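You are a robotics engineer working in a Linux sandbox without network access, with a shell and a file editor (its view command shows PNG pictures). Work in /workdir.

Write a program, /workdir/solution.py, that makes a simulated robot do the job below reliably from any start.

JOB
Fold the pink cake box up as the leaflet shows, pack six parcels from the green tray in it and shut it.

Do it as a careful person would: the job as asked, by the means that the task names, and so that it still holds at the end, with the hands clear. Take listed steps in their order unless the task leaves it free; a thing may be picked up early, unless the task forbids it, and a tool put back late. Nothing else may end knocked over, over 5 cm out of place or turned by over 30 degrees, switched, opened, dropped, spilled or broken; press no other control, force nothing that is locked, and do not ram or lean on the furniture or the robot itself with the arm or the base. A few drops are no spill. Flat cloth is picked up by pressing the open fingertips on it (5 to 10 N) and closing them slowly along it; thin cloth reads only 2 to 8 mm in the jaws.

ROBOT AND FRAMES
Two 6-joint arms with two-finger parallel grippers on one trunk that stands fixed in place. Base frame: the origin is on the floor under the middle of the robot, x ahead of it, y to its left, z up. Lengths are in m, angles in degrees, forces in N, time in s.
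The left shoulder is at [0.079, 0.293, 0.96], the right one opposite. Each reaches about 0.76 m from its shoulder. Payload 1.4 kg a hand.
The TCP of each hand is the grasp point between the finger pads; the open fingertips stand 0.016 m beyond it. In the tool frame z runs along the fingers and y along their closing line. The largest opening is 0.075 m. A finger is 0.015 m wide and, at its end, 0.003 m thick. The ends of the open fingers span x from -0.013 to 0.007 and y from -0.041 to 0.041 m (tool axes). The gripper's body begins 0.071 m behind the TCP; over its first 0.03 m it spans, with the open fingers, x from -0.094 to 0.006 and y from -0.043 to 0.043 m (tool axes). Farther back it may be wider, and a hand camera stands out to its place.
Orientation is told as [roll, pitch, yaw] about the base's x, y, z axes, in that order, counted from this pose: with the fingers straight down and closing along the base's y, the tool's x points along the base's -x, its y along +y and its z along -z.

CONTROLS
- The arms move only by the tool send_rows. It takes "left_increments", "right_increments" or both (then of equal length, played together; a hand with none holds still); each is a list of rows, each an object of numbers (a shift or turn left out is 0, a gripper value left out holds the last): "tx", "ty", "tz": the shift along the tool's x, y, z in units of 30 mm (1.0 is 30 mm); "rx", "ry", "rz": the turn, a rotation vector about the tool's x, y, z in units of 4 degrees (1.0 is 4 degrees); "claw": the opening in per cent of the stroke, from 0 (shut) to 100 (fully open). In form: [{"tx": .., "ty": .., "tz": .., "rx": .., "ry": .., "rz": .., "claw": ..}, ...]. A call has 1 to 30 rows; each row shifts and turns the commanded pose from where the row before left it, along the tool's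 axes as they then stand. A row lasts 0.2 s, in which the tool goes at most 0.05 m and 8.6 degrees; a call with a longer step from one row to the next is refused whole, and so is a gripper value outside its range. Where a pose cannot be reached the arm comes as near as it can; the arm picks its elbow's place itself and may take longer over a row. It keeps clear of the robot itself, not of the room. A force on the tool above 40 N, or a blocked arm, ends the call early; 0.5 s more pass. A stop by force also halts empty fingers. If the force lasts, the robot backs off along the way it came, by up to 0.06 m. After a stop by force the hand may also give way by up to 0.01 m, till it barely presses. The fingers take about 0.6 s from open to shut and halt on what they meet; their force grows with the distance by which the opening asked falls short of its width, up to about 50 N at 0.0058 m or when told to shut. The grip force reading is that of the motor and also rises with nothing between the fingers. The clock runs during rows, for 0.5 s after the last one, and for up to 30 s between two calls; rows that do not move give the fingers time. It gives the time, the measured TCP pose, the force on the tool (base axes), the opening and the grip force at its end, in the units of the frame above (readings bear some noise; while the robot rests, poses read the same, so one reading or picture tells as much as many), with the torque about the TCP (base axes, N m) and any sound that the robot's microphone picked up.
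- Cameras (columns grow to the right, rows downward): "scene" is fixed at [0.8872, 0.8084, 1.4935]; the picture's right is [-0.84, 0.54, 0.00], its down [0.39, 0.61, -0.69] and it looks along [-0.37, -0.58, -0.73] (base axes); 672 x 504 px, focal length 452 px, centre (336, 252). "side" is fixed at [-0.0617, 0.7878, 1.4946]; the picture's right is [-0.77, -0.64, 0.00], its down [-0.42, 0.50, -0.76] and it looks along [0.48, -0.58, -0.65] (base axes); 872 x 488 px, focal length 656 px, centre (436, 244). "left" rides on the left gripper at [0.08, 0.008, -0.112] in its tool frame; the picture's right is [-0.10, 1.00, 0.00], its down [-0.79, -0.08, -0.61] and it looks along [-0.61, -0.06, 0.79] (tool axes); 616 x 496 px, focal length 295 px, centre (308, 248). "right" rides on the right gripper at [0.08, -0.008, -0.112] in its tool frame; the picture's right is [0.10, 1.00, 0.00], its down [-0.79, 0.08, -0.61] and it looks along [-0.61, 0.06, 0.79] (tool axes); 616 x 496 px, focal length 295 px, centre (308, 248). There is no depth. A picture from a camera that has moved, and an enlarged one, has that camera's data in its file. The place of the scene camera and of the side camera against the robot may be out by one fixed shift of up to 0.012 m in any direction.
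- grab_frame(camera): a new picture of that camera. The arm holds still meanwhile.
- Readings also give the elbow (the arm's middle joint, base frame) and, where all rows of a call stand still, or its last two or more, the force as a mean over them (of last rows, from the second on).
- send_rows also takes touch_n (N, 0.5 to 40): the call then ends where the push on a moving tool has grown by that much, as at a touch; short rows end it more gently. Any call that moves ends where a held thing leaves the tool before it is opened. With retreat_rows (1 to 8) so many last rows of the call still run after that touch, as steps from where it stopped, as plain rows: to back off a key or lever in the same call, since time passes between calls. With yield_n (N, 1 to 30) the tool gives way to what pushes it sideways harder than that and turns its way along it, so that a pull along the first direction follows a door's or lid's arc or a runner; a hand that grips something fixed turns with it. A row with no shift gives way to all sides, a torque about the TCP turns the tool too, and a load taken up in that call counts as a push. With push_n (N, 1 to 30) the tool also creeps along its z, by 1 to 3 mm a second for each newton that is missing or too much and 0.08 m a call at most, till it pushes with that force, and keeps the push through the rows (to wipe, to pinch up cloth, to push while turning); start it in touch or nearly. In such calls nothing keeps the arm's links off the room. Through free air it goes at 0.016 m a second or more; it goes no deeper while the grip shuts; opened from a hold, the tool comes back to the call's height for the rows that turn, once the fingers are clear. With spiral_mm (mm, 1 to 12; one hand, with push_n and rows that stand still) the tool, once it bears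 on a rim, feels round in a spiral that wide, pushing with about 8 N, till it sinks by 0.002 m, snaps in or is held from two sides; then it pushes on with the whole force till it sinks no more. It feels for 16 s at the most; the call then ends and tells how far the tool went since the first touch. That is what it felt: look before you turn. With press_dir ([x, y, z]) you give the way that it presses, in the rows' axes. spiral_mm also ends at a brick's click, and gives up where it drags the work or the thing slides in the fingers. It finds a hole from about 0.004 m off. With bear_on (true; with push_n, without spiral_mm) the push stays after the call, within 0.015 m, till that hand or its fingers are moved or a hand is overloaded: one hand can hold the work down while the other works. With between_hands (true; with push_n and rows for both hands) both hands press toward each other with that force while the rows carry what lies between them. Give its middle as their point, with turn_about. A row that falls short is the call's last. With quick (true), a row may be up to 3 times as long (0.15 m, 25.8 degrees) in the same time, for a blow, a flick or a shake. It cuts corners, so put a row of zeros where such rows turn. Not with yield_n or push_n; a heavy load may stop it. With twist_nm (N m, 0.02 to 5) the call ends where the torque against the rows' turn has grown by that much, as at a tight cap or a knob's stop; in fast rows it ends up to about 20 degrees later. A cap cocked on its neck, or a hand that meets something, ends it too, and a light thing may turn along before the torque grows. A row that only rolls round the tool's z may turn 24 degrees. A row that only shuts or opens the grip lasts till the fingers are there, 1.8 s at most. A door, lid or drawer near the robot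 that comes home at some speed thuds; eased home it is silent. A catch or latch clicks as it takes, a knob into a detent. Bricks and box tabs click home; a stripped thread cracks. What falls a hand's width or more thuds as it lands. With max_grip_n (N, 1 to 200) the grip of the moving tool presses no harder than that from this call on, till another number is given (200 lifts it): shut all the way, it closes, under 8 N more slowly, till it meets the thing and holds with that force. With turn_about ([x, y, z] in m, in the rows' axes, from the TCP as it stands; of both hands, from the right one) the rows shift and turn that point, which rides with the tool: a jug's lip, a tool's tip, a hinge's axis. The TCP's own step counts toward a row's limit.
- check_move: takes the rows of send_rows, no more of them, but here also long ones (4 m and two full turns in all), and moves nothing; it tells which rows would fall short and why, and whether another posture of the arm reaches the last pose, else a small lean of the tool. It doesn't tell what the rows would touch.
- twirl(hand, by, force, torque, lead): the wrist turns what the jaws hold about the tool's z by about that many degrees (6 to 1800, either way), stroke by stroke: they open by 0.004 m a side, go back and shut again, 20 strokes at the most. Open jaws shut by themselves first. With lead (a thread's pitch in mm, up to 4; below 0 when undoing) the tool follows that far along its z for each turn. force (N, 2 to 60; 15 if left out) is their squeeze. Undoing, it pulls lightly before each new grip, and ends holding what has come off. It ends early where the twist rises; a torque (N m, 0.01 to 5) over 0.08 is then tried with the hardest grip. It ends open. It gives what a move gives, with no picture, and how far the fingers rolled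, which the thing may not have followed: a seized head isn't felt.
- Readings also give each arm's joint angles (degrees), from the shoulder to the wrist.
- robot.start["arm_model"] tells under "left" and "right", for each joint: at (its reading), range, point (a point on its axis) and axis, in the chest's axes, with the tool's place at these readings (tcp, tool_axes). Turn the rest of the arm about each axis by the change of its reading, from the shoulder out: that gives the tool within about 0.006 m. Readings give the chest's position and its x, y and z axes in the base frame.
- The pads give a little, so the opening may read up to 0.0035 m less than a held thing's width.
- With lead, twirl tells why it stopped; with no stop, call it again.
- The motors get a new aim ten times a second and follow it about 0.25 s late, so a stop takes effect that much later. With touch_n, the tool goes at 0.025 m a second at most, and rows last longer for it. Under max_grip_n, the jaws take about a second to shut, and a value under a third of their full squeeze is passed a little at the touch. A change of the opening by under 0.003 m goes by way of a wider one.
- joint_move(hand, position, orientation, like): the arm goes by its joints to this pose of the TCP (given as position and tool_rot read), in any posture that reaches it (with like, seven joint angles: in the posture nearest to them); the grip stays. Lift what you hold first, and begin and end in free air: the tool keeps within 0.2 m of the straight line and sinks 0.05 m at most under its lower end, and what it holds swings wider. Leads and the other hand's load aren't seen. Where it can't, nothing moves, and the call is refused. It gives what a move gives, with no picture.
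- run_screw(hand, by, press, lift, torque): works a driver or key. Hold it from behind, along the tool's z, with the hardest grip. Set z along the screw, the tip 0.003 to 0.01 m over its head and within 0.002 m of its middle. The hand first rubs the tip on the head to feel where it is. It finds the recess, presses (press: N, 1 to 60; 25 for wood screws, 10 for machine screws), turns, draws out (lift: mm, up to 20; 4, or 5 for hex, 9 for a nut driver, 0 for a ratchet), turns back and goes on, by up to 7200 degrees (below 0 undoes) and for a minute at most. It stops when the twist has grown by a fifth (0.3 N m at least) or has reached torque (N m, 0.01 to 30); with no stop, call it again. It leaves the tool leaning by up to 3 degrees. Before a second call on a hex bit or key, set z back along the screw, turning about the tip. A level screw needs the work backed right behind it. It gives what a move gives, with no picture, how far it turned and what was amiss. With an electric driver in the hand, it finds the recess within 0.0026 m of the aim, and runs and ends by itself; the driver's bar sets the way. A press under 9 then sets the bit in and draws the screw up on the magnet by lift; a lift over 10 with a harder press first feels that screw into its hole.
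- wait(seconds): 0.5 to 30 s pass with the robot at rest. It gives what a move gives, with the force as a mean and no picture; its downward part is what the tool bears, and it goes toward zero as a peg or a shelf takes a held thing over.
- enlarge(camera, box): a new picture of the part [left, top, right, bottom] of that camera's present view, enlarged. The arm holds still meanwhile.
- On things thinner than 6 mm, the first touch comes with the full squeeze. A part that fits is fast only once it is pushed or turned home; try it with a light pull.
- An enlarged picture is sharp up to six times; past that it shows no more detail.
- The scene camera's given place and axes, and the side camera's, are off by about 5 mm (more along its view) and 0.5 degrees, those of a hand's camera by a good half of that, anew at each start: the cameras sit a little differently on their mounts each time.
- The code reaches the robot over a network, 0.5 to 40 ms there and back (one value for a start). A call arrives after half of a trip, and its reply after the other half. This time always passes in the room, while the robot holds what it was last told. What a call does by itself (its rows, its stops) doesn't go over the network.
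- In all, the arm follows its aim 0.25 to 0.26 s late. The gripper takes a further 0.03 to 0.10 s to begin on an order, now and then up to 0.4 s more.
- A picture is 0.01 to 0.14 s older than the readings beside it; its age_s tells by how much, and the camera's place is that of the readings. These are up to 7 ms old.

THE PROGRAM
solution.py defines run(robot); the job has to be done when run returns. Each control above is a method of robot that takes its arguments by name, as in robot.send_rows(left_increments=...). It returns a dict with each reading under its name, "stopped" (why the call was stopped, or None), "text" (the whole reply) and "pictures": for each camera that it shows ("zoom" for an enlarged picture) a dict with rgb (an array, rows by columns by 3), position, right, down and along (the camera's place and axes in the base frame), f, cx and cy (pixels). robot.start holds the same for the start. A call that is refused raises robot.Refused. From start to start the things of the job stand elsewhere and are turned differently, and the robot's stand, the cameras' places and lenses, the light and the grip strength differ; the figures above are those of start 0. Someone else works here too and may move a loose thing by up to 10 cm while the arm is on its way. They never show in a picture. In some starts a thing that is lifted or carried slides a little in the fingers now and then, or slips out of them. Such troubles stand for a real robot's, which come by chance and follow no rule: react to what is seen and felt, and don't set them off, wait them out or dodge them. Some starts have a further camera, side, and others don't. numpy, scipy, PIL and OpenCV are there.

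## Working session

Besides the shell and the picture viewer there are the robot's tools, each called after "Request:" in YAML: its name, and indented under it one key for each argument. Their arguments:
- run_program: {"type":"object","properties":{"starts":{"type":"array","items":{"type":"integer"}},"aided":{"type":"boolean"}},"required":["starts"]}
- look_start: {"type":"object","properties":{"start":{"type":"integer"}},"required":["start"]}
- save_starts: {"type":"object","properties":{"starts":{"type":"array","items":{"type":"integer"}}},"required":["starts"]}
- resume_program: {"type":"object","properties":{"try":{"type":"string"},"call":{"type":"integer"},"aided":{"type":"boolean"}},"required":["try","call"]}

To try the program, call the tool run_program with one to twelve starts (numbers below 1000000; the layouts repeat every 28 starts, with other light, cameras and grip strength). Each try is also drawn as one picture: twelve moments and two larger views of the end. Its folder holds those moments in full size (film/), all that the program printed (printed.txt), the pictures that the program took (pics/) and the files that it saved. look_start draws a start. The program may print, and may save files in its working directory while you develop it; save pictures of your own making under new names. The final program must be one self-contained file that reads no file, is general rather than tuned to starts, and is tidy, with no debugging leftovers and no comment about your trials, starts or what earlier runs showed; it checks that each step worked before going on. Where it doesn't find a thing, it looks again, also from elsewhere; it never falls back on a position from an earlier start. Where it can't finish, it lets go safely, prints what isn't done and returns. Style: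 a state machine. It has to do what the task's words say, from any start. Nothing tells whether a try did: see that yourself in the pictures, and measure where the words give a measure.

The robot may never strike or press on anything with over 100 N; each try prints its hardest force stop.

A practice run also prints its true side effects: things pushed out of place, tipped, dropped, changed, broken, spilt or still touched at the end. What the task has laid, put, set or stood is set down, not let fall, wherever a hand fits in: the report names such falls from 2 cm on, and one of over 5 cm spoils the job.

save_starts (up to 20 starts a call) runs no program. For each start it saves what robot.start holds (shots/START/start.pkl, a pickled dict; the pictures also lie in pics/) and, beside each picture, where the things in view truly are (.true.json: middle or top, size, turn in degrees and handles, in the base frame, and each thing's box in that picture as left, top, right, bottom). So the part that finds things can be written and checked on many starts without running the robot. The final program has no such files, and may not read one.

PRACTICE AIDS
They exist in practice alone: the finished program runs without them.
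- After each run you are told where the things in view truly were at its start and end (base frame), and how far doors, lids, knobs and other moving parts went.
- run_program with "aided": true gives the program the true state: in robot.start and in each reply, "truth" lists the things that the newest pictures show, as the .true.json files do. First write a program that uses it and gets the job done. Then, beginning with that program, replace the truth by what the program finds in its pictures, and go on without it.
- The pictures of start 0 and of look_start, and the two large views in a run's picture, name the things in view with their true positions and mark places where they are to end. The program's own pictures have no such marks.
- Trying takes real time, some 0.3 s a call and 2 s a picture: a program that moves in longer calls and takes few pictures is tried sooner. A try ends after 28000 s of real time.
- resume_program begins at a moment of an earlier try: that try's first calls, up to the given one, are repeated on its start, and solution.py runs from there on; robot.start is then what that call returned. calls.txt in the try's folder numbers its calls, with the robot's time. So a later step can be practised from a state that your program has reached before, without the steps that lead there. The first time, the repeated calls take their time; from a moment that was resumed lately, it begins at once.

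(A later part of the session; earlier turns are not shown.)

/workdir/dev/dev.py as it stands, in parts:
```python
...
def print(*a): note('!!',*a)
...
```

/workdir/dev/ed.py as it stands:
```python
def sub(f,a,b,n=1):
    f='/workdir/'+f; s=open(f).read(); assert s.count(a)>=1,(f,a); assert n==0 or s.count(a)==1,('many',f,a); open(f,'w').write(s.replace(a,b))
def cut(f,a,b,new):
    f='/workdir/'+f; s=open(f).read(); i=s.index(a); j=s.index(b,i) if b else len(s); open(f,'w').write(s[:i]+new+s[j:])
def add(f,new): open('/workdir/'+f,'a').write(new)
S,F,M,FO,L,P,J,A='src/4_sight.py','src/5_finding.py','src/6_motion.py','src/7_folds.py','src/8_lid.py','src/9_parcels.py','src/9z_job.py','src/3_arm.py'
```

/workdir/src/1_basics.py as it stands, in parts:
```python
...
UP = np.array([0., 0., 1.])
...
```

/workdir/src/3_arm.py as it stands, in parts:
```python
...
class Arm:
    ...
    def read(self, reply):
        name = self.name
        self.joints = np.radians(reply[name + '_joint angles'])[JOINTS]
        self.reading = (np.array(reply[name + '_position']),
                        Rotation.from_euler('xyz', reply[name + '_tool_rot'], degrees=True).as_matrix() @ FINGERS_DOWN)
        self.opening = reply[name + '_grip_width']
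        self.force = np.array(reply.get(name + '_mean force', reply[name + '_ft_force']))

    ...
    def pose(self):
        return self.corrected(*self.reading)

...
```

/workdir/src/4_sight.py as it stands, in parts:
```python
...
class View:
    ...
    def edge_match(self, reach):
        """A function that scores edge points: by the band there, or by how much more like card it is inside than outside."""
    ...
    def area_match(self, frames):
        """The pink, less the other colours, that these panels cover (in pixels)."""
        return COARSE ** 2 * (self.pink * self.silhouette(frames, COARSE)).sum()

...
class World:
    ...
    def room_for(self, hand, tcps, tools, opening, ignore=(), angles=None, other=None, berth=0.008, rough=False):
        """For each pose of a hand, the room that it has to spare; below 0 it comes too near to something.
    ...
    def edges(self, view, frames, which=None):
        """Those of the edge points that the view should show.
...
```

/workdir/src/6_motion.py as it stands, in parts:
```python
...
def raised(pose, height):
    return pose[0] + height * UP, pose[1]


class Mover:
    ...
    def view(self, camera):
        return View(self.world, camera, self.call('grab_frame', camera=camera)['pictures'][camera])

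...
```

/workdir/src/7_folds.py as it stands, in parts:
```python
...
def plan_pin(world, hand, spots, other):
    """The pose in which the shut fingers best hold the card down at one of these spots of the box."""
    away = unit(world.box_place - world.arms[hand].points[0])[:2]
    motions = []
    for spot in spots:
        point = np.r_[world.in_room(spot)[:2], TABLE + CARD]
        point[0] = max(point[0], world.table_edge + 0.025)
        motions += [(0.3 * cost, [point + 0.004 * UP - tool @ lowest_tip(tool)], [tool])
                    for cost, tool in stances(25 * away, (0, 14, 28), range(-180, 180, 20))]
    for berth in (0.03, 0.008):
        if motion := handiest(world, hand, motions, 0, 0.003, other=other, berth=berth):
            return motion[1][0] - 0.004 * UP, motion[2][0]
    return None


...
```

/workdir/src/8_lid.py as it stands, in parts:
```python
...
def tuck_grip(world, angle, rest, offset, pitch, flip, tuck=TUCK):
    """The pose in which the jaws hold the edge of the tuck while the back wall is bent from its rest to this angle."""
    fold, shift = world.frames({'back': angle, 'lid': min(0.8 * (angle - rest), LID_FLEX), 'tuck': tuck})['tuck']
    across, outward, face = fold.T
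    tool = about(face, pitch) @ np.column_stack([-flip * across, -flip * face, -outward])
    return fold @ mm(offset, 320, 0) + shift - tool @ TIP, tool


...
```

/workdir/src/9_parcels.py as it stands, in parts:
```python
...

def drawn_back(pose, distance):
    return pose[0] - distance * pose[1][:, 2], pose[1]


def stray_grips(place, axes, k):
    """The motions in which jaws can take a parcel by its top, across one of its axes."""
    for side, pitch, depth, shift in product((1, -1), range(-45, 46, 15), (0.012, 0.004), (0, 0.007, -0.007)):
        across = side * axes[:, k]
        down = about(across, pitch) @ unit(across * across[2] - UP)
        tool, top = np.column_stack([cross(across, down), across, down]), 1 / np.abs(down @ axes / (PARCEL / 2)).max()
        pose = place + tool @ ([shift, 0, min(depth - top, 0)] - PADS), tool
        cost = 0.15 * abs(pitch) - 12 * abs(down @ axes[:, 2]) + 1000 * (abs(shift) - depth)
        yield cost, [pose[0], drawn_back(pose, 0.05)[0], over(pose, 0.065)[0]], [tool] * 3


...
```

```bash
cd /workdir && cat src/1_basics.py src/8_lid.py; cat build.py; python3 - <<'EOF'
import re,glob,collections
s=''.join(open(f).read() for f in sorted(glob.glob('/workdir/src/*.py')))
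c=collections.Counter(re.findall(r'\w+',s))
names=re.findall(r'def (\w+)',s)+re.findall(r'^([A-Z_]+)\b',s,re.M)+re.findall(r'self\.(\w+)',s)+re.findall(r'import (\w+)',s)
print('unused',sorted({n for n in names if c[n]<2})); print('longest',sorted(map(len,s.splitlines()))[-12:], sum(len(l)>140 for l in s.splitlines()))
EOF
```

```text
"""Fold the pink cake box, pack the six parcels and shut it."""
import re
from collections import Counter, namedtuple
from functools import cached_property
from itertools import product

import cv2
import numpy as np
from scipy.spatial.transform import Rotation

TABLE = 0.72
UP = np.array([0., 0., 1.])
FINGERS_DOWN = np.diag([-1., 1., -1.])


class Trouble(Exception):
    """A step did not turn out as it should."""


def unit(v):
    v = np.asarray(v, float)
    return v / np.linalg.norm(v)


def turn(vector):
    """Rotation matrix of a rotation vector."""
    return cv2.Rodrigues(np.asarray(vector, float))[0]


def turn_vector(matrix):
    return Rotation.from_matrix(matrix).as_rotvec()


def about(axis, degrees):
    return turn(unit(axis) * np.radians(degrees))


def nearest_rotation(matrix):
    u, _, v = np.linalg.svd(matrix)
    return u @ v


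def cross(a, b):
    return a[..., [1, 2, 0]] * b[..., [2, 0, 1]] - a[..., [2, 0, 1]] * b[..., [1, 2, 0]]


def spun(vectors, axis, angles):
    """Vectors turned about a unit axis, each by its own angle."""
    cos, sin = np.cos(angles)[..., None], np.sin(angles)[..., None]
    return vectors * cos + cross(axis, vectors) * sin + axis * (vectors * axis).sum(-1, keepdims=True) * (1 - cos)


def angle_about(axis, start, end):
    """The turn about a unit axis that takes one vector toward another."""
    return np.arctan2((cross(start, end) * axis).sum(-1), (start * end).sum(-1) - (start @ axis) * (end @ axis))


def mm(*values):
    return np.array(values, float) / 1000


def ray(degrees):
    return np.array([np.cos(np.radians(degrees)), np.sin(np.radians(degrees))])


def wrapped(degrees, period=360):
    return (degrees + period / 2) % period - period / 2



# ---------------------------------------------------------------- the lid
LID_FLEX = 12
TUCK, TUCK_FOLD = 66, 118
# The angles of the back wall, the lid and its tuck: sprung open, ajar and shut.
LID_SHAPES = list(product(range(38, 79, 8), range(6, 63, 8), (25, 55, 85))) + [(87, lid, 86) for lid in range(65, 98, 3)]


def backed(pose, distance):
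    return pose[0] - distance * pose[1][:, 2], pose[1]


def tuck_grip(world, angle, rest, offset, pitch, flip, tuck=TUCK):
    """The pose in which the jaws hold the edge of the tuck while the back wall is bent from its rest to this angle."""
    fold, shift = world.frames({'back': angle, 'lid': min(0.8 * (angle - rest), LID_FLEX), 'tuck': tuck})['tuck']
    across, outward, face = fold.T
    tool = about(face, pitch) @ np.column_stack([-flip * across, -flip * face, -outward])
    return fold @ mm(offset, 320, 0) + shift - tool @ TIP, tool


def lid_slope(world):
    """The angle at which the end of the open lid stands, seen from the foot of the back wall."""
    return world.angles['back'] + 0.77 * world.angles['lid']


def lid_block(world, back, lid):
    fold, shift = world.frames({'back': back, 'lid': lid})['lid']
    return shift + fold @ mm(0, 217, 20), fold, mm(92, 81, 22)


def plan_tuck_lift(world):
    """The grip on the tuck with which to lift the lid off the table, and the angle that it gets to."""
    start = world.angles['back']
    for end in (46, 40, 35):
        motions = [(0.2 * abs(grip[1]), *map(np.array, zip(*(tuck_grip(world, angle, start, *grip) for angle in (start, end / 2, end)))), grip)
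                   for grip in product((0, -35), range(-10, 41, 10), (1, -1))]
        motions = [motion for motion in motions
                   if world.room_for('left', motion[1][:1], motion[2][:1], 0.02, ['tuck'], other=[]) > 0]
        if motions and (motion := handiest(world, 'left', motions, 0.004, 0, ignore=carried_by(['back']), other=[])):
            return motion[3], end
    raise Trouble('the tuck is out of reach')


def pin_floor(mover, swept):
    """The right hand holds the floor down, clear of the rising lid and of these blocks."""
    spots = [mm(x, y, 0) for y in (0, -25) for x in (0, -40, 40)]
    anchor = plan_pin(mover.world, 'right', spots, swept + [lid_block(mover.world, 92, 14)])
    if anchor is None:
        raise Trouble('the right hand cannot hold the floor down')
    pin(mover, 'right', anchor, 14)


def lift_lid(mover):
    """Pinch the tuck, give it its last fold, and bend the back wall up by it till a finger fits under the lid."""
    world, arm, start = mover.world, mover.arms['left'], mover.world.angles['back']
    grip, end = plan_tuck_lift(world)
    mover.travel('left', backed(tuck_grip(world, start, start, *grip), 0.04), 0.04)
    pin_floor(mover, [block for angle in (start, end / 2, end)
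                      for block in arm.blocks(arm.reach(*tuck_grip(world, angle, start, *grip))[0], 0.03)])
    mover.confirm('left')
    rest = 0.6 * (end - 12)
    way = [tuck_grip(world, angle, start, *grip) for angle in np.linspace(start, end, 14)]
    back = [tuck_grip(world, angle, rest, *grip) for angle in np.linspace(end, rest, 9)]
    folding = [tuck_grip(world, start, start, *grip, tuck) for tuck in np.linspace(TUCK, TUCK_FOLD, 7)]
    world.expect('tuck', TUCK, 5)
    world.loosen_together(('back', 'lid'), list(product(range(0, 31, 2), range(0, 13, 4))))
    mover.settle('left', backed(way[0], 0.035), 0.0015, 2)
    mover.follow('left', [backed(way[0], distance) for distance in (0.022, 0.01, 0, 0)])
    mover.grip('left', 0.)
    check_pinch(mover, 'tuck')
    mover.follow('left', folding + folding[-1:] * 15)
    mover.follow('left', folding[::-1])
    mover.follow('left', way + way[-1:] * 16)
    mover.follow('left', back + back[-1:])
    mover.follow('left', back[-1:] * 3 + [backed(back[-1], distance) for distance in (0.01, 0.03, 0.05, 0.07)], 0.024)
    mover.look('left')


def behind_lid(world, back, lid, inset, gap=0.0045):
    """The point off the lid's outer face, so far in from its end."""
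    fold, shift = world.frames({'back': back, 'lid': lid})['lid']
    return fold @ [0, 0.298 - inset, -gap] + shift


def pushing_point(world, back, lid):
    """Where a fingertip pushes the lid: near its end at first, later toward its middle, to leave room for the other hand."""
    inset = np.interp(back, [20, 50, 90], [0.024, 0.033, 0.023]) + np.interp(lid, [14, 30, 60], [0, 0.017, 0.072])
    return behind_lid(world, back, lid, inset)


def raising_points(world):
    """The way of a fingertip that comes in behind the end of the lid and pushes the back wall upright, and the lid's last angle."""
    bent = np.clip(world.angles['lid'] - 8, 0, 44)
    rest = min(lid_slope(world) - 0.77 * bent, 55)
    low = max(rest - 11, 3.5)
    points = [behind_lid(world, angle, bent, inset) for angle, inset in ((rest, -0.05), (low, -0.03), (low, -0.005), (low, 0.012))]
    points += list(np.linspace(points[-1], pushing_point(world, low, bent), 2 + int(bent / 15))[1:-1])
    return points + [pushing_point(world, angle, bent + np.clip(0.5 * (angle - rest), 0, LID_FLEX))
                     for angle in np.linspace(low, 91, int((91 - low) / 4.5) + 1)[1:]], bent + LID_FLEX


def tip_at(point, tool):
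    return point - tool @ TIP, tool


def plan_push(world, points, wanted_rake=22):
    """The handiest tool axes with which the shut fingers, coming from behind the lid, pass through these points.

    They are raked, so that the end of the lid rides up on them, and turn a flat side to it: their heel would press it down.
    """
    points, motions = np.array(points)[np.linspace(0, len(points) - 1, 7).round().astype(int)], []
    for rake, lean, heading in product(range(12, 37, 4), range(10, 45, 5), range(-180, 180, 10)):
        tool = world.box_axes @ turn(np.radians([-rake, -lean, 0])) @ about(UP, heading) @ FINGERS_DOWN
        if (heel := abs(tool[:, 0] @ world.box_axes[:, 1])) < 0.45:
            motions.append((0.7 * abs(rake - wanted_rake) + 0.45 * lean + 10 * heel, points - tool @ TIP, [tool] * len(points)))
    motion = handiest(world, 'left', motions, 0, 0.003, ignore=list(PANELS))
    if motion is None:
        raise Trouble('the lid is out of reach')
    return motion[2][0]


def raise_back(mover):
    """Push the lid from behind till the back wall stands, and hold it there for the crease to set."""
    world = mover.world
    points, _ = raising_points(world)
    tool = plan_push(world, points, 32)
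    mover.travel('left', tip_at(points[0], tool), 0.)
    if 'right' not in mover.pins:
        pin_floor(mover, mover.arms['left'].blocks())
    points, bent = raising_points(world)
    way_back = ([pushing_point(world, back, lid) for back, lid in np.linspace((91, bent), (42, bent - LID_FLEX), 12)]
                + [behind_lid(world, 40, bent - LID_FLEX, inset) for inset in (0.01, -0.02, -0.05)])
    world.loosen_together(('back', 'lid'), list(product(range(10, 63, 4), range(0, 41, 8))))
    mover.follow('left', [tip_at(point, tool) for point in points])
    mover.rest(8)
    mover.follow('left', [tip_at(point, tool) for point in way_back])
    unpin(mover, 'right')
    mover.park('right')


def plan_stop(world, other):
    """The tool axes with which the shut fingers of the right hand keep the box from sliding, and guide the tuck."""
    points = world.in_room([mm(0, -93, 30), mm(0, -125, 50), mm(0, -120, 140), tuck_point(62, 108), tuck_point(80, 108)])
    lean = 40 * world.box_axes[:2, 1] + 10 * unit(world.box_place - world.arms['right'].points[0])[:2]
    motions = [(0.3 * cost, [points[0] - tool @ TIP], [tool]) for cost, tool in stances(lean, (0, 10, 20))
               if world.arms['right'].reach(points - tool @ TIP, np.array([tool] * len(points)))[1].min() > 4]
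    motion = motions and handiest(world, 'right', motions, 0, 0.002, other=other)
    if not motion:
        raise Trouble('the front of the box is out of reach')
    return motion[2][0]


def tuck_frame(lid, tuck):
    return panel_frames({'back': 88, 'lid': lid + 4, 'tuck': tuck})['tuck']


def tuck_point(lid, tuck):
    """Where in the box's frame a fingertip bears on the outside of the tuck, above the rim."""
    fold, shift = tuck_frame(lid, tuck)
    return fold @ [0, 0.298 + np.interp(lid, [74, 80], [0.03, 0.015]), -0.0035] + shift


def on_lid(world, tool, *angles):
    return [tip_at(pushing_point(world, 90, lid), tool) for lid in angles]


def bend_tuck(mover, left, right, depth, lag):
    """Bend the tuck in to this angle and lower the lid, which lags behind by some degrees. Tells whether the tuck got past the rim."""
    world = mover.world

    def both(lids, tucks):
        lids, tucks = np.broadcast_arrays(lids, tucks)
        efforts = np.interp(tucks, [55, 100], [0, 1])
        presses = [(-(2 + 5 * effort) * UP - 2 * effort * world.box_axes[:, 1], TIP) for effort in efforts]
        pushes = [(effort * (3.5 * world.box_axes @ tuck_frame(lid, tuck)[0][:, 2] + 1.5 * UP), TIP)
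                  for lid, tuck, effort in zip(lids, tucks, efforts)]
        tips = [tip_at(world.in_room(tuck_point(*pair)), right) for pair in zip(lids, tucks)]
        mover.play({'left': mover.way_through('left', on_lid(world, left, *lids - np.interp(lids, [70, 80], [lag, 0])), presses),
                    'right': mover.way_through('right', tips, pushes)})

    mover.follow('left', on_lid(world, left, *np.array([58, 62, 62]) - lag), None, [(-2 * UP, TIP)])
    for tucks in ((-10, 5, 20, 32, 44, 55), (62, 70, 78), (85, 92, 98), (depth, depth)):
        both(62, tucks)
    for lids in ((64, 66, 68), (70, 72, 74), (76, 78, 80, 80)):
        both(lids, depth)
        if mover.arms['left'].force[2] > 14:
            both((74, 68, 62, 58, 58), (98, 92, 85, 70, 55))
            return False
    return True


def tuck_in(mover):
    """The left hand pushes the lid over; the right one backs the box at first, then bends the tuck in.

    Meanwhile the lid is held between the two fingertips, so that the box does not slide. Returns the left tool's axes.
    """
    world, arm = mover.world, mover.arms['left']
    points, bent = raising_points(world)
    left = plan_push(world, points + [pushing_point(world, 90, lid) for lid in np.linspace(bent, 90, 13)])
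    swept = [block for pose in on_lid(world, left, bent, 60, 90) for block in arm.blocks(arm.reach(*pose)[0], 0)]
    right = plan_stop(world, swept + [lid_block(world, 90, lid) for lid in (30, 45, 60)])

    def ahead(*places):
        return [tip_at(world.in_room(mm(0, *place)), right) for place in places]

    mover.travel('left', tip_at(points[0], left), 0.)
    mover.travel('right', *ahead((-115, 60)), 0.)
    mover.confirm('right')
    mover.follow('right', ahead((-113, 45), (-110, 32), (-103, 30), (-97, 30), (-93, 30), (-93, 30)))
    mover.settle('right', *ahead((-93, 30)), 0.002, 2)
    points, bent = raising_points(world)
    world.loosen_together(('back', 'lid', 'tuck'), LID_SHAPES)
    mover.follow('left', [tip_at(point, left) for point in points])
    mover.follow('left', on_lid(world, left, *np.arange(min(bent + 5, 55), 56, 5), 55))
    trouble = 'a wing is caught'
    if pose_gap(arm.pose, *on_lid(world, left, 55))[0] < 0.01:
        mover.follow('right', ahead((-105, 35), (-125, 50), (-132, 80)))
        for depth, lag in ((108, 0), (114, 3), (118, -2)):
            mover.follow('right', ahead((-130, 110), (-115, 140)))
            if bend_tuck(mover, left, right, depth, lag):
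                mover.follow('right', ahead((-82, 60), (-100, 66), (-120, 75), (-145, 90)))
                return left
        mover.follow('right', ahead((-120, 115), (-150, 120)))
        trouble = 'the tuck comes down on the rim'
    mover.follow('left', on_lid(world, left, *np.linspace(45, bent, 6)) + [tip_at(point, left) for point in points[::-1]])
    raise Trouble(trouble)


def press_lid(mover, tool, start, allowance):
    """Press the lid home from this angle; if it goes down, within the allowance, hold it there for its creases to set."""
    world, arm = mover.world, mover.arms['left']
    home, = on_lid(world, tool, 90)
    mover.follow('left', on_lid(world, tool, *np.arange(start, 90, 2), 90, 90), None, [(-6 * UP, TIP)])
    if (arm.pose[0] + arm.pose[1] @ lowest_tip(tool))[2] < pushing_point(world, 90, 90)[2] + allowance:
        mover.follow('left', [home] * 3, None, [(-9 * UP, TIP)])
        mover.rest(10)
    mover.follow('left', [raised(home, height) for height in (0, 0.005, 0.01, 0.02, 0.04, 0.07, 0.1, 0.13)])


def shut_lid(mover):
    world = mover.world
    if world.angles['back'] + world.angles['lid'] < 150:
        return press_lid(mover, tuck_in(mover), 82, -0.002)
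    tool = plan_push(world, [pushing_point(world, 90, lid) for lid in (60, 90)])
    mover.travel('left', raised(*on_lid(world, tool, 72), 0.02), 0.)
    press_lid(mover, tool, 72, 0.001)
#!/usr/bin/env python3
"""build.py            pure source
build.py dev [until=state] [most=n] [from=run:call] [extra=file]"""
import sys,glob,pickle,base64,zlib
s=''.join(open(f).read() for f in sorted(glob.glob('/workdir/src/*.py')))
if len(sys.argv)>1:
    o=dict(a.split('=') for a in sys.argv[2:]); res=''
    if 'from' in o:
        r,n=o['from'].split(':'); d=glob.glob(f'/workdir/runs/{r}*')[0]; print(d)
        res=base64.b64encode(zlib.compress(pickle.load(open(d+'/checks.pkl','rb'))[int(n)])).decode()
    s+=open('/workdir/dev/dev.py').read()+(open(o['extra']).read() if 'extra' in o else '')+f'\nRESUME="{res}"\nUNTIL={o.get("until")!r}\nMOST_SETBACKS={o.get("most",6)}\n'
compile(s,'s','exec'); open('/workdir/solution.py','w').write(s)
unused ['numpy']
longest [136, 136, 137, 138, 139, 141, 142, 143, 144, 148, 148, 148] 7
```

```bash
cd /workdir && python3 - <<'EOF'
exec(open('/workdir/dev/ed.py').read())
cut(L,"def backed(","def tuck_grip","")
cut(P,"def drawn_back(","def stray_grips","")
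sub(P,"drawn_back(","backed(",0)
add_after='''    return pose[0] + height * UP, pose[1]

'''
sub(M,add_after,add_after+'''
def backed(pose, distance):
    return pose[0] - distance * pose[1][:, 2], pose[1]

''')
EOF
awk 'length>139{print FILENAME": "FNR": "$0}' src/*.py; for r in 073 074 075 076; do echo -n "$r: "; for d in runs/${r}_start*; do s=${d##*start}; echo -n "$((s%28))$(grep -q 'Not done\|most setbacks' $d/log.txt $d/printed.txt && echo x)($(grep -c '!!' $d/log.txt)) "; done; echo; done
```

```text
src/3_arm.py: 153:         room = np.minimum(np.degrees(joints - self.limits[:, 0]) - [0, 0, 20, 0, 0, 0], np.degrees(self.limits[:, 1] - joints) - [0, 0, 8, 0, 0, 0])
src/4_sight.py: 368:                 votes[k] += scale * view.area_match(frames) + (edge_match(edges.pixels, edges.normals, edges.banded)[0] if len(edges.pixels) else 0)
src/5_finding.py: 92:     band = np.clip(np.minimum(bright / 0.35, yellow / 0.15), 0, 1) * np.minimum(2 * cv2.morphologyEx(dark, cv2.MORPH_CLOSE, np.ones((7, 7))), 1)
src/7_folds.py: 321:     steps = [(mm(-35, up), tilt, 0.056, np.array([-press / 4, -press]), 0.) for up, press in ((85, 0), (62, 0), (48, 0), (40, 2), (35, 4), (35, 4))]
src/7_folds.py: 478:     mover.follow('right', [roll.section.pose(tip + mm(*shift), tilt, opening) for shift in ((2, 8), (10, 25), (30, 45), (60, 65), (95, 80))])
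src/8_lid.py: 32:         motions = [(0.2 * abs(grip[1]), *map(np.array, zip(*(tuck_grip(world, angle, start, *grip) for angle in (start, end / 2, end)))), grip)
src/9_parcels.py: 55:     for manner in ((0, False, 0.022), (0.018, False, 0.022), (0, False, 0.012), (0, True, 0.012), (0.009, True, 0.012), (0.015, True, 0.012)):
073: 0(6) 3(4) 4(2) 5(2) 7(6) 8(6) 10(2) 15(2) 18(6) 21(6) 23(6) 25(1) 
074: 0(2) 1(1) 2(0) 6(4) 7(4) 8(4) 9(1) 11(4) 12(1) 21(1) 23(4) 26(4) 
075: 16(0) 17x(10) 18(1) 19(1) 20(2) 22(0) 23x(9) 26(2) 7x(8) 8(0) 13x(9) 14(1) 
076: 0x(15) 3(3) 4(4) 5(5) 7x(13) 8(3) 13x(10) 23x(10) 24(6) 25(4) 26(7) 27(3) 
```

```bash
cd /workdir && python3 - <<'EOF'
exec(open('/workdir/dev/ed.py').read())
sub(A,"- [0, 0, 20, 0, 0, 0], np.degrees(","- [0, 0, 20, 0, 0, 0],\n                          np.degrees(")
sub(S,"""                votes[k] += scale * view.area_match(frames) + (edge_match(edges.pixels, edges.normals, edges.banded)[0] if len(edges.pixels) else 0)
""","""                votes[k] += scale * view.area_match(frames)
                if len(edges.pixels):
                    votes[k] += edge_match(edges.pixels, edges.normals, edges.banded)[0]
""")
sub(F,"""    band = np.clip(np.minimum(bright / 0.35, yellow / 0.15), 0, 1) * np.minimum(2 * cv2.morphologyEx(dark, cv2.MORPH_CLOSE, np.ones((7, 7))), 1)
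""","""    within = np.minimum(2 * cv2.morphologyEx(dark, cv2.MORPH_CLOSE, np.ones((7, 7))), 1)
    band = np.clip(np.minimum(bright / 0.35, yellow / 0.15), 0, 1) * within
""")
sub(FO,"-press]), 0.) for up, press in ((85, 0), (62","-press]), 0.)\n             for up, press in ((85, 0), (62")
sub(FO,"tilt, opening) for shift in ((2, 8)","tilt, opening)\n                           for shift in ((2, 8)")
sub(L,"""        motions = [(0.2 * abs(grip[1]), *map(np.array, zip(*(tuck_grip(world, angle, start, *grip) for angle in (start, end / 2, end)))), grip)
                   for grip in product((0, -35), range(-10, 41, 10), (1, -1))]
        motions = [motion for motion in motions
                   if world.room_for('left', motion[1][:1], motion[2][:1], 0.02, ['tuck'], other=[]) > 0]
""","""        motions = []
        for grip in product((0, -35), range(-10, 41, 10), (1, -1)):
            tcps, tools = map(np.array, zip(*(tuck_grip(world, angle, start, *grip) for angle in (start, end / 2, end))))
            if world.room_for('left', tcps[:1], tools[:1], 0.02, ['tuck'], other=[]) > 0:
                motions.append((0.2 * abs(grip[1]), tcps, tools, grip))
""")
sub(P,"(0, False, 0.012), (0, True, 0.012),","(0, False, 0.012),\n                   (0, True, 0.012),")
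EOF
timeout 200 python3 dev/dry.py 17 21 | cut -c1-250; cp -r src bak/src_077; ./build.py dev most=14
```

```text
17: [440 170   9] [390 205   9] [400 220  -8] r12 l0 r12 l0 r12 l0 r12 l0 r12 l0 r12 l0 | done t=1007 calls 533 pics 117 cpu 27
21: [450 205 -30] [388 207 -30] [400 220  -8] r12 l0 r12 l0 r24 l0 r12 l0 r12 l0 r12 l0 | done t=1013 calls 534 pics 117 cpu 28
```

Request:
run_program:
  starts: [140,146,147,149,150,151,152,153,155,157,161,163]
  aided: true

```text
start 140: the program ran to its end; ended at 1467 s after 867 calls; force stops 0; side effects: none; picture: runs/077_start140/film.png
truly, at the start (base frame, m): pink cake box middle [0.498, 0.286, 0.721], turned -14.0 degrees; parcel middle [0.421, -0.111, 0.733], turned -44.0 degrees; pink cake box inside top [0.498, 0.288, 0.723], turned -14.0 degrees; parcel middle [0.491, -0.174, 0.733], turned -37.0 degrees; parcel middle [0.44, -0.232, 0.733], turned -46.0 degrees; parcel middle [0.543, -0.115, 0.733], turned -45.0 degrees; parcel middle [0.473, -0.053, 0.733], turned -40.0 degrees; parcel middle [0.369, -0.17, 0.733], turned -39.0 degrees; pink cake box left front ear middle [0.355, 0.205, 0.721], turned to -0.0 degrees (shut 90.0, open 0.0); pink cake box inner wall middle [0.458, 0.124, 0.721], turned to -0.0 degrees (shut 90.0, open 0.0); pink cake box wall top middle [0.464, 0.151, 0.721], turned to -0.0 degrees (shut 90.0, open 0.0); pink cake box front wall middle [0.471, 0.178, 0.721], turned to -0.0 degrees (shut 90.0, open 0.0); pink cake box left side middle [0.382, 0.315, 0.721], turned to 0.0 degrees (shut 90.0, open 0.0); pink cake box right front ear middle [0.586, 0.148, 0.721], turned to -0.0 degrees (shut 90.0, open 0.0); green tray middle [0.456, -0.143, 0.726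], turned -42.0 degrees; pink cake box left back ear middle [0.409, 0.422, 0.721], turned to 0.0 degrees (shut 90.0, open 0.0)
truly, at the end (base frame, m): pink cake box middle [0.416, 0.215, 0.721], turned -9.0 degrees; parcel middle [0.474, 0.249, 0.732], turned 81.0 degrees; pink cake box inside top [0.417, 0.217, 0.723], turned -9.0 degrees; parcel middle [0.372, 0.266, 0.732], turned 81.0 degrees; parcel middle [0.361, 0.197, 0.732], turned -98.0 degrees; parcel middle [0.413, 0.187, 0.732], turned -99.0 degrees; pink cake box left back ear middle [0.363, 0.308, 0.746], turned to 89.4 degrees (shut 90.0, open 0.0); pink cake box back wall middle [0.43, 0.302, 0.746], turned to 87.6 degrees (shut 90.0, open 0.0); pink cake box left lid wing middle [0.329, 0.233, 0.749], turned to 94.5 degrees (shut 90.0, open 0.0); pink cake box left side middle [0.323, 0.23, 0.746], turned to 89.6 degrees (shut 90.0, open 0.0); pink cake box lid middle [0.417, 0.222, 0.768], turned to 94.2 degrees (shut 90.0, open 0.0); pink cake box right back ear middle [0.495, 0.288, 0.746], turned to 89.7 degrees (shut 90.0, open 0.0); pink cake box left front ear middle [0.339, 0.143, 0.746], turned to 89.6 degrees (shut 90.0, open 0.0); pink cake box wall top middle [0.404, 0.133, 0.771], turned to 81.2 degrees (shut 90.0, open 0.0); pink cake box right lid wing middle [0.504, 0.206, 0.749], turned to 94.7 degrees (shut 90.0, open 0.0); pink cake box lid flap middle [0.405, 0.141, 0.745], turned to 85.5 degrees (shut 90.0, open 0.0)
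truly, parts that move: pink cake box left front ear turns from 90 (shut) to 0 (open) degrees: -0 at the start, -24.5 to 155.7 on the way, 89.6 at the end; pink cake box inner wall turns from 90 (shut) to 0 (open) degrees: -0 at the start, -0.3 to 107.8 on the way, 97.8 at the end; pink cake box wall top turns from 90 (shut) to 0 (open) degrees: -0 at the start, -0.3 to 98.4 on the way, 81.2 at the end; pink cake box front wall turns from 90 (shut) to 0 (open) degrees: -0 at the start, -1.3 to 90.6 on the way, 89.5 at the end; pink cake box left side turns from 90 (shut) to 0 (open) degrees: 0 at the start, 0 to 146.8 on the way, 89.6 at the end; pink cake box right front ear turns from 90 (shut) to 0 (open) degrees: -0 at the start, -37.1 to 155.7 on the way, 89.6 at the end; pink cake box left back ear turns from 90 (shut) to 0 (open) degrees: 0 at the start, -24.8 to 155.4 on the way, 89.4 at the end; pink cake box back wall turns from 90 (shut) to 0 (open) degrees: -0 at the start, -0.5 to 90.5 on the way, 87.6 at the end
867 END done t=1467 {'latch': 1, 'lid_flaps': 1}

start 146: the program ran to its end; ended at 1378 s after 809 calls; force stops 0; side effects: none; picture: runs/077_start146/film.png
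truly, at the start (base frame, m): pink cake box middle [0.482, 0.17, 0.721], turned -11.0 degrees; parcel middle [0.381, -0.371, 0.733], turned -24.0 degrees; pink cake box inside top [0.483, 0.172, 0.723], turned -11.0 degrees; parcel middle [0.434, -0.224, 0.733], turned -23.0 degrees; parcel middle [0.407, -0.298, 0.733], turned -15.0 degrees; parcel middle [0.345, -0.193, 0.733], turned -18.0 degrees; parcel middle [0.292, -0.34, 0.733], turned -17.0 degrees; parcel middle [0.319, -0.266, 0.733], turned -22.0 degrees; green tray middle [0.363, -0.282, 0.726], turned -20.0 degrees; pink cake box left front ear middle [0.344, 0.083, 0.721], turned to -0.0 degrees (shut 90.0, open 0.0); pink cake box inner wall middle [0.45, 0.007, 0.721], turned to -0.0 degrees (shut 90.0, open 0.0); pink cake box wall top middle [0.455, 0.034, 0.721], turned to -0.0 degrees (shut 90.0, open 0.0); pink cake box front wall middle [0.461, 0.061, 0.721], turned to -0.0 degrees (shut 90.0, open 0.0); pink cake box left side middle [0.365, 0.193, 0.721], turned to 0.0 degrees (shut 90.0, open 0.0); pink cake box right front ear middle [0.577, 0.037, 0.721], turned to -0.0 degrees (shut 90.0, open 0.0); pink cake box left back ear middle [0.387, 0.302, 0.721], turned to 0.0 degrees (shut 90.0, open 0.0)
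truly, at the end (base frame, m): pink cake box middle [0.4, 0.232, 0.721], turned -9.0 degrees; parcel middle [0.457, 0.266, 0.732], turned 80.0 degrees; pink cake box inside top [0.4, 0.233, 0.723], turned -9.0 degrees; parcel middle [0.358, 0.278, 0.732], turned 80.0 degrees; parcel middle [0.407, 0.271, 0.732], turned 81.0 degrees; parcel middle [0.445, 0.196, 0.732], turned -100.0 degrees; parcel middle [0.346, 0.213, 0.732], turned -99.0 degrees; parcel middle [0.396, 0.205, 0.732], turned -100.0 degrees; pink cake box left back ear middle [0.347, 0.325, 0.746], turned to 89.8 degrees (shut 90.0, open 0.0); pink cake box back wall middle [0.414, 0.318, 0.746], turned to 87.6 degrees (shut 90.0, open 0.0); pink cake box left lid wing middle [0.313, 0.25, 0.749], turned to 91.6 degrees (shut 90.0, open 0.0); pink cake box left side middle [0.307, 0.247, 0.746], turned to 89.5 degrees (shut 90.0, open 0.0); green tray middle [0.363, -0.282, 0.726], turned -20.0 degrees; pink cake box lid middle [0.401, 0.239, 0.768], turned to 94.1 degrees (shut 90.0, open 0.0); pink cake box right back ear middle [0.48, 0.303, 0.746], turned to 89.9 degrees (shut 90.0, open 0.0); pink cake box left front ear middle [0.322, 0.16, 0.746], turned to 89.6 degrees (shut 90.0, open 0.0)
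truly, parts that move: pink cake box left front ear turns from 90 (shut) to 0 (open) degrees: -0 at the start, -25.5 to 156.2 on the way, 89.6 at the end; pink cake box inner wall turns from 90 (shut) to 0 (open) degrees: -0 at the start, -0.3 to 108.4 on the way, 98.2 at the end; pink cake box wall top turns from 90 (shut) to 0 (open) degrees: -0 at the start, -0.2 to 98.5 on the way, 80.9 at the end; pink cake box front wall turns from 90 (shut) to 0 (open) degrees: -0 at the start, -1.2 to 90.6 on the way, 89.5 at the end; pink cake box left side turns from 90 (shut) to 0 (open) degrees: 0 at the start, 0 to 147.1 on the way, 89.5 at the end; pink cake box right front ear turns from 90 (shut) to 0 (open) degrees: -0 at the start, -49.3 to 155.9 on the way, 89.6 at the end; pink cake box left back ear turns from 90 (shut) to 0 (open) degrees: 0 at the start, -25.9 to 155 on the way, 89.8 at the end; pink cake box back wall turns from 90 (shut) to 0 (open) degrees: -0 at the start, -0.4 to 90.5 on the way, 87.6 at the end
809 END done t=1378 {'take': 1}

start 147: the program ran to its end; ended at 1275 s after 711 calls; force stops 1, the hardest at 40 N; side effects: none; picture: runs/077_start147/film.png
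truly, at the start (base frame, m): pink cake box middle [0.383, 0.287, 0.721], turned 20.0 degrees; parcel middle [0.362, -0.089, 0.733], turned 84.0 degrees; pink cake box inside top [0.382, 0.288, 0.723], turned 20.0 degrees; parcel middle [0.517, -0.112, 0.733], turned 85.0 degrees; parcel middle [0.453, -0.007, 0.733], turned 87.0 degrees; parcel middle [0.376, 0.004, 0.733], turned 79.0 degrees; parcel middle [0.53, -0.019, 0.733], turned 78.0 degrees; parcel middle [0.439, -0.1, 0.733], turned 80.0 degrees; pink cake box left side middle [0.271, 0.246, 0.721], turned to 0.0 degrees (shut 90.0, open 0.0); pink cake box left front ear middle [0.309, 0.14, 0.721], turned to -0.0 degrees (shut 90.0, open 0.0); pink cake box front wall middle [0.421, 0.182, 0.721], turned to -0.0 degrees (shut 90.0, open 0.0); pink cake box wall top middle [0.43, 0.156, 0.721], turned to -0.0 degrees (shut 90.0, open 0.0); pink cake box inner wall middle [0.44, 0.13, 0.721], turned to -0.0 degrees (shut 90.0, open 0.0); pink cake box left back ear middle [0.233, 0.35, 0.721], turned to 0.0 degrees (shut 90.0, open 0.0); pink cake box back wall middle [0.345, 0.391, 0.721], turned to -0.0 degrees (shut 90.0, open 0.0); pink cake box right side middle [0.495, 0.327, 0.721], turned to 0.0 degrees (shut 90.0, open 0.0)
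truly, at the end (base frame, m): pink cake box middle [0.41, 0.228, 0.721], turned -11.0 degrees; parcel middle [0.47, 0.259, 0.732], turned 80.0 degrees; pink cake box inside top [0.41, 0.229, 0.723], turned -11.0 degrees; parcel middle [0.366, 0.278, 0.732], turned 79.0 degrees; parcel middle [0.418, 0.268, 0.732], turned 80.0 degrees; parcel middle [0.456, 0.189, 0.732], turned -101.0 degrees; parcel middle [0.352, 0.212, 0.732], turned -102.0 degrees; parcel middle [0.403, 0.196, 0.732], turned -101.0 degrees; pink cake box left back ear middle [0.36, 0.322, 0.746], turned to 89.6 degrees (shut 90.0, open 0.0); pink cake box left lid wing middle [0.323, 0.249, 0.748], turned to 91.3 degrees (shut 90.0, open 0.0); pink cake box left side middle [0.317, 0.246, 0.746], turned to 89.6 degrees (shut 90.0, open 0.0); pink cake box back wall middle [0.426, 0.314, 0.746], turned to 87.6 degrees (shut 90.0, open 0.0); pink cake box lid middle [0.411, 0.235, 0.767], turned to 94.7 degrees (shut 90.0, open 0.0); pink cake box right back ear middle [0.492, 0.297, 0.746], turned to 89.6 degrees (shut 90.0, open 0.0); pink cake box left front ear middle [0.33, 0.158, 0.746], turned to 89.6 degrees (shut 90.0, open 0.0); pink cake box wall top middle [0.394, 0.146, 0.771], turned to 86.5 degrees (shut 90.0, open 0.0)
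truly, parts that move: pink cake box left side turns from 90 (shut) to 0 (open) degrees: 0 at the start, 0 to 147.6 on the way, 89.6 at the end; pink cake box left front ear turns from 90 (shut) to 0 (open) degrees: -0 at the start, -27.1 to 156.2 on the way, 89.6 at the end; pink cake box front wall turns from 90 (shut) to 0 (open) degrees: -0 at the start, -1.9 to 90.6 on the way, 89.4 at the end; pink cake box wall top turns from 90 (shut) to 0 (open) degrees: -0 at the start, -0.2 to 95.2 on the way, 86.5 at the end; pink cake box inner wall turns from 90 (shut) to 0 (open) degrees: -0 at the start, -0 to 109.9 on the way, 92.6 at the end; pink cake box left back ear turns from 90 (shut) to 0 (open) degrees: 0 at the start, -27.5 to 155.7 on the way, 89.6 at the end; pink cake box back wall turns from 90 (shut) to 0 (open) degrees: -0 at the start, -0.7 to 90.5 on the way, 87.6 at the end; pink cake box right side turns from 90 (shut) to 0 (open) degrees: 0 at the start, 0 to 148.3 on the way, 89 at the end
711 END done t=1275 {'put': 1}

start 149: the program ran to its end; ended at 1289 s after 754 calls; force stops 0; side effects: none; picture: runs/077_start149/film.png
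truly, at the start (base frame, m): pink cake box middle [0.481, 0.121, 0.721], turned 20.0 degrees; parcel middle [0.572, -0.372, 0.733], turned 170.0 degrees; pink cake box inside top [0.48, 0.122, 0.723], turned 20.0 degrees; parcel middle [0.588, -0.296, 0.733], turned 166.0 degrees; parcel middle [0.604, -0.22, 0.733], turned 171.0 degrees; parcel middle [0.496, -0.276, 0.733], turned 173.0 degrees; parcel middle [0.512, -0.2, 0.733], turned 164.0 degrees; parcel middle [0.48, -0.353, 0.733], turned 165.0 degrees; pink cake box left side middle [0.369, 0.08, 0.721], turned to 0.0 degrees (shut 90.0, open 0.0); pink cake box left front ear middle [0.408, -0.026, 0.721], turned to -0.0 degrees (shut 90.0, open 0.0); pink cake box left back ear middle [0.331, 0.184, 0.721], turned to 0.0 degrees (shut 90.0, open 0.0); pink cake box front wall middle [0.519, 0.016, 0.721], turned to -0.0 degrees (shut 90.0, open 0.0); pink cake box wall top middle [0.529, -0.01, 0.721], turned to -0.0 degrees (shut 90.0, open 0.0); pink cake box back wall middle [0.443, 0.225, 0.721], turned to -0.0 degrees (shut 90.0, open 0.0); pink cake box inner wall middle [0.538, -0.036, 0.721], turned to -0.0 degrees (shut 90.0, open 0.0); pink cake box left lid wing middle [0.303, 0.291, 0.721], turned to 0.0 degrees (shut 90.0, open 0.0)
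truly, at the end (base frame, m): pink cake box middle [0.41, 0.219, 0.721], turned -10.0 degrees; parcel middle [0.468, 0.252, 0.732], turned -100.0 degrees; pink cake box inside top [0.411, 0.221, 0.723], turned -10.0 degrees; parcel middle [0.458, 0.181, 0.732], turned 79.0 degrees; parcel middle [0.367, 0.268, 0.732], turned -100.0 degrees; parcel middle [0.418, 0.258, 0.732], turned -100.0 degrees; parcel middle [0.356, 0.2, 0.732], turned 81.0 degrees; parcel middle [0.406, 0.192, 0.732], turned 80.0 degrees; pink cake box left back ear middle [0.358, 0.312, 0.746], turned to 89.4 degrees (shut 90.0, open 0.0); pink cake box back wall middle [0.425, 0.305, 0.746], turned to 87.7 degrees (shut 90.0, open 0.0); pink cake box left lid wing middle [0.323, 0.238, 0.748], turned to 93.0 degrees (shut 90.0, open 0.0); pink cake box left side middle [0.317, 0.235, 0.746], turned to 89.6 degrees (shut 90.0, open 0.0); pink cake box lid middle [0.411, 0.226, 0.767], turned to 94.6 degrees (shut 90.0, open 0.0); pink cake box right back ear middle [0.49, 0.29, 0.746], turned to 89.8 degrees (shut 90.0, open 0.0); pink cake box left front ear middle [0.332, 0.148, 0.746], turned to 89.6 degrees (shut 90.0, open 0.0); pink cake box wall top middle [0.396, 0.137, 0.771], turned to 80.1 degrees (shut 90.0, open 0.0)
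truly, parts that move: pink cake box left side turns from 90 (shut) to 0 (open) degrees: 0 at the start, 0 to 146.8 on the way, 89.6 at the end; pink cake box left front ear turns from 90 (shut) to 0 (open) degrees: -0 at the start, -24.7 to 156.3 on the way, 89.6 at the end; pink cake box left back ear turns from 90 (shut) to 0 (open) degrees: 0 at the start, -25.1 to 155.6 on the way, 89.4 at the end; pink cake box front wall turns from 90 (shut) to 0 (open) degrees: -0 at the start, -2 to 90.6 on the way, 89.5 at the end; pink cake box wall top turns from 90 (shut) to 0 (open) degrees: -0 at the start, -0.3 to 98 on the way, 80.1 at the end; pink cake box back wall turns from 90 (shut) to 0 (open) degrees: -0 at the start, -0.5 to 90.5 on the way, 87.7 at the end; pink cake box inner wall turns from 90 (shut) to 0 (open) degrees: -0 at the start, -0 to 108.7 on the way, 98.9 at the end; pink cake box left lid wing turns from 90 (shut) to 0 (open) degrees: 0 at the start, 0 to 157.5 on the way, 93 at the end
754 END done t=1288 {}

start 150: the program ran to its end; ended at 1449 s after 867 calls; force stops 1, the hardest at 40 N; side effects: none; picture: runs/077_start150/film.png
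truly, at the start (base frame, m): pink cake box middle [0.439, 0.249, 0.721], turned 8.0 degrees; parcel middle [0.477, -0.081, 0.733], turned 42.0 degrees; pink cake box inside top [0.439, 0.251, 0.723], turned 8.0 degrees; parcel middle [0.41, -0.148, 0.733], turned 47.0 degrees; parcel middle [0.521, -0.258, 0.733], turned 48.0 degrees; parcel middle [0.465, -0.203, 0.733], turned 43.0 degrees; parcel middle [0.587, -0.191, 0.733], turned 41.0 degrees; parcel middle [0.532, -0.136, 0.733], turned 50.0 degrees; pink cake box left front ear middle [0.337, 0.121, 0.721], turned to -0.0 degrees (shut 90.0, open 0.0); pink cake box left side middle [0.321, 0.232, 0.721], turned to 0.0 degrees (shut 90.0, open 0.0); pink cake box wall top middle [0.458, 0.111, 0.721], turned to -0.0 degrees (shut 90.0, open 0.0); pink cake box front wall middle [0.455, 0.139, 0.721], turned to -0.0 degrees (shut 90.0, open 0.0); pink cake box inner wall middle [0.462, 0.084, 0.721], turned to -0.0 degrees (shut 90.0, open 0.0); pink cake box left back ear middle [0.306, 0.342, 0.721], turned to 0.0 degrees (shut 90.0, open 0.0); pink cake box back wall middle [0.424, 0.359, 0.721], turned to -0.0 degrees (shut 90.0, open 0.0); pink cake box right front ear middle [0.573, 0.154, 0.721], turned to -0.0 degrees (shut 90.0, open 0.0)
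truly, at the end (base frame, m): pink cake box middle [0.391, 0.237, 0.721], turned -10.0 degrees; parcel middle [0.451, 0.267, 0.732], turned 79.0 degrees; pink cake box inside top [0.392, 0.238, 0.723], turned -10.0 degrees; parcel middle [0.349, 0.286, 0.732], turned 80.0 degrees; parcel middle [0.399, 0.277, 0.732], turned 80.0 degrees; parcel middle [0.439, 0.199, 0.732], turned -101.0 degrees; parcel middle [0.338, 0.219, 0.732], turned -99.0 degrees; parcel middle [0.386, 0.208, 0.732], turned -101.0 degrees; pink cake box left back ear middle [0.34, 0.33, 0.746], turned to 90.3 degrees (shut 90.0, open 0.0); pink cake box back wall middle [0.407, 0.323, 0.746], turned to 88.1 degrees (shut 90.0, open 0.0); pink cake box left lid wing middle [0.305, 0.256, 0.748], turned to 94.9 degrees (shut 90.0, open 0.0); pink cake box left side middle [0.298, 0.253, 0.746], turned to 89.6 degrees (shut 90.0, open 0.0); pink cake box lid middle [0.393, 0.243, 0.767], turned to 94.1 degrees (shut 90.0, open 0.0); pink cake box right back ear middle [0.472, 0.307, 0.746], turned to 90.4 degrees (shut 90.0, open 0.0); pink cake box left front ear middle [0.312, 0.166, 0.746], turned to 89.6 degrees (shut 90.0, open 0.0); pink cake box wall top middle [0.377, 0.154, 0.771], turned to 80.5 degrees (shut 90.0, open 0.0)
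truly, parts that move: pink cake box left front ear turns from 90 (shut) to 0 (open) degrees: -0 at the start, -18.1 to 156 on the way, 89.6 at the end; pink cake box left side turns from 90 (shut) to 0 (open) degrees: 0 at the start, 0 to 144.3 on the way, 89.6 at the end; pink cake box wall top turns from 90 (shut) to 0 (open) degrees: -0 at the start, -0.3 to 98.6 on the way, 80.5 at the end; pink cake box front wall turns from 90 (shut) to 0 (open) degrees: -0 at the start, -1.6 to 90.6 on the way, 89.5 at the end; pink cake box inner wall turns from 90 (shut) to 0 (open) degrees: -0 at the start, -0.2 to 107.5 on the way, 98.6 at the end; pink cake box left back ear turns from 90 (shut) to 0 (open) degrees: 0 at the start, -18.4 to 155.2 on the way, 90.3 at the end; pink cake box back wall turns from 90 (shut) to 0 (open) degrees: -0 at the start, -0.5 to 90.5 on the way, 88.1 at the end; pink cake box right front ear turns from 90 (shut) to 0 (open) degrees: -0 at the start, -32.6 to 155.9 on the way, 89.6 at the end
867 END done t=1449 {'far_side': 1}

start 151: the program ran to its end; ended at 1442 s after 834 calls; force stops 0; side effects: none; picture: runs/077_start151/film.png
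truly, at the start (base frame, m): pink cake box middle [0.465, 0.177, 0.721], turned 7.0 degrees; parcel middle [0.49, -0.144, 0.733], turned -178.0 degrees; pink cake box inside top [0.465, 0.179, 0.723], turned 7.0 degrees; parcel middle [0.396, -0.142, 0.733], turned 175.0 degrees; parcel middle [0.487, -0.3, 0.733], turned -179.0 degrees; parcel middle [0.395, -0.22, 0.733], turned -176.0 degrees; parcel middle [0.393, -0.298, 0.733], turned 176.0 degrees; parcel middle [0.489, -0.222, 0.733], turned 177.0 degrees; pink cake box left front ear middle [0.36, 0.051, 0.721], turned to -0.0 degrees (shut 90.0, open 0.0); pink cake box left side middle [0.346, 0.163, 0.721], turned to 0.0 degrees (shut 90.0, open 0.0); pink cake box front wall middle [0.478, 0.066, 0.721], turned to -0.0 degrees (shut 90.0, open 0.0); pink cake box wall top middle [0.481, 0.039, 0.721], turned to -0.0 degrees (shut 90.0, open 0.0); pink cake box inner wall middle [0.484, 0.011, 0.721], turned to -0.0 degrees (shut 90.0, open 0.0); green tray middle [0.442, -0.221, 0.726], turned 179.0 degrees; pink cake box left back ear middle [0.334, 0.273, 0.721], turned to 0.0 degrees (shut 90.0, open 0.0); pink cake box back wall middle [0.452, 0.287, 0.721], turned to -0.0 degrees (shut 90.0, open 0.0)
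truly, at the end (base frame, m): pink cake box middle [0.416, 0.205, 0.721], turned -9.0 degrees; parcel middle [0.473, 0.237, 0.732], turned -99.0 degrees; pink cake box inside top [0.416, 0.207, 0.723], turned -9.0 degrees; parcel middle [0.37, 0.252, 0.732], turned -99.0 degrees; parcel middle [0.423, 0.246, 0.732], turned -99.0 degrees; parcel middle [0.462, 0.167, 0.732], turned 81.0 degrees; parcel middle [0.361, 0.183, 0.732], turned 81.0 degrees; parcel middle [0.41, 0.176, 0.732], turned 81.0 degrees; pink cake box left back ear middle [0.362, 0.298, 0.746], turned to 89.4 degrees (shut 90.0, open 0.0); pink cake box back wall middle [0.429, 0.292, 0.746], turned to 87.6 degrees (shut 90.0, open 0.0); pink cake box left lid wing middle [0.329, 0.224, 0.749], turned to 95.2 degrees (shut 90.0, open 0.0); pink cake box left side middle [0.322, 0.22, 0.746], turned to 89.6 degrees (shut 90.0, open 0.0); pink cake box lid middle [0.417, 0.212, 0.768], turned to 94.2 degrees (shut 90.0, open 0.0); pink cake box right back ear middle [0.495, 0.277, 0.746], turned to 89.7 degrees (shut 90.0, open 0.0); green tray middle [0.442, -0.221, 0.726], turned 179.0 degrees; pink cake box left front ear middle [0.338, 0.133, 0.746], turned to 89.6 degrees (shut 90.0, open 0.0)
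truly, parts that move: pink cake box left front ear turns from 90 (shut) to 0 (open) degrees: -0 at the start, -14.7 to 156.2 on the way, 89.6 at the end; pink cake box left side turns from 90 (shut) to 0 (open) degrees: 0 at the start, 0 to 143.1 on the way, 89.6 at the end; pink cake box front wall turns from 90 (shut) to 0 (open) degrees: -0 at the start, -2.4 to 90.7 on the way, 89.5 at the end; pink cake box wall top turns from 90 (shut) to 0 (open) degrees: -0 at the start, -0.3 to 98.6 on the way, 81.2 at the end; pink cake box inner wall turns from 90 (shut) to 0 (open) degrees: -0 at the start, -0 to 108.5 on the way, 97.9 at the end; pink cake box left back ear turns from 90 (shut) to 0 (open) degrees: 0 at the start, -15 to 155.7 on the way, 89.4 at the end; pink cake box back wall turns from 90 (shut) to 0 (open) degrees: -0 at the start, -0.3 to 90.5 on the way, 87.6 at the end; pink cake box lid turns from 90 (shut) to 0 (open) degrees: 0 at the start, -0.2 to 94.2 on the way, 94.2 at the end
834 END done t=1442 {'put': 1}

start 152: the program ran to its end; ended at 1376 s after 775 calls; force stops 1, the hardest at 40 N; side effects: none; picture: runs/077_start152/film.png
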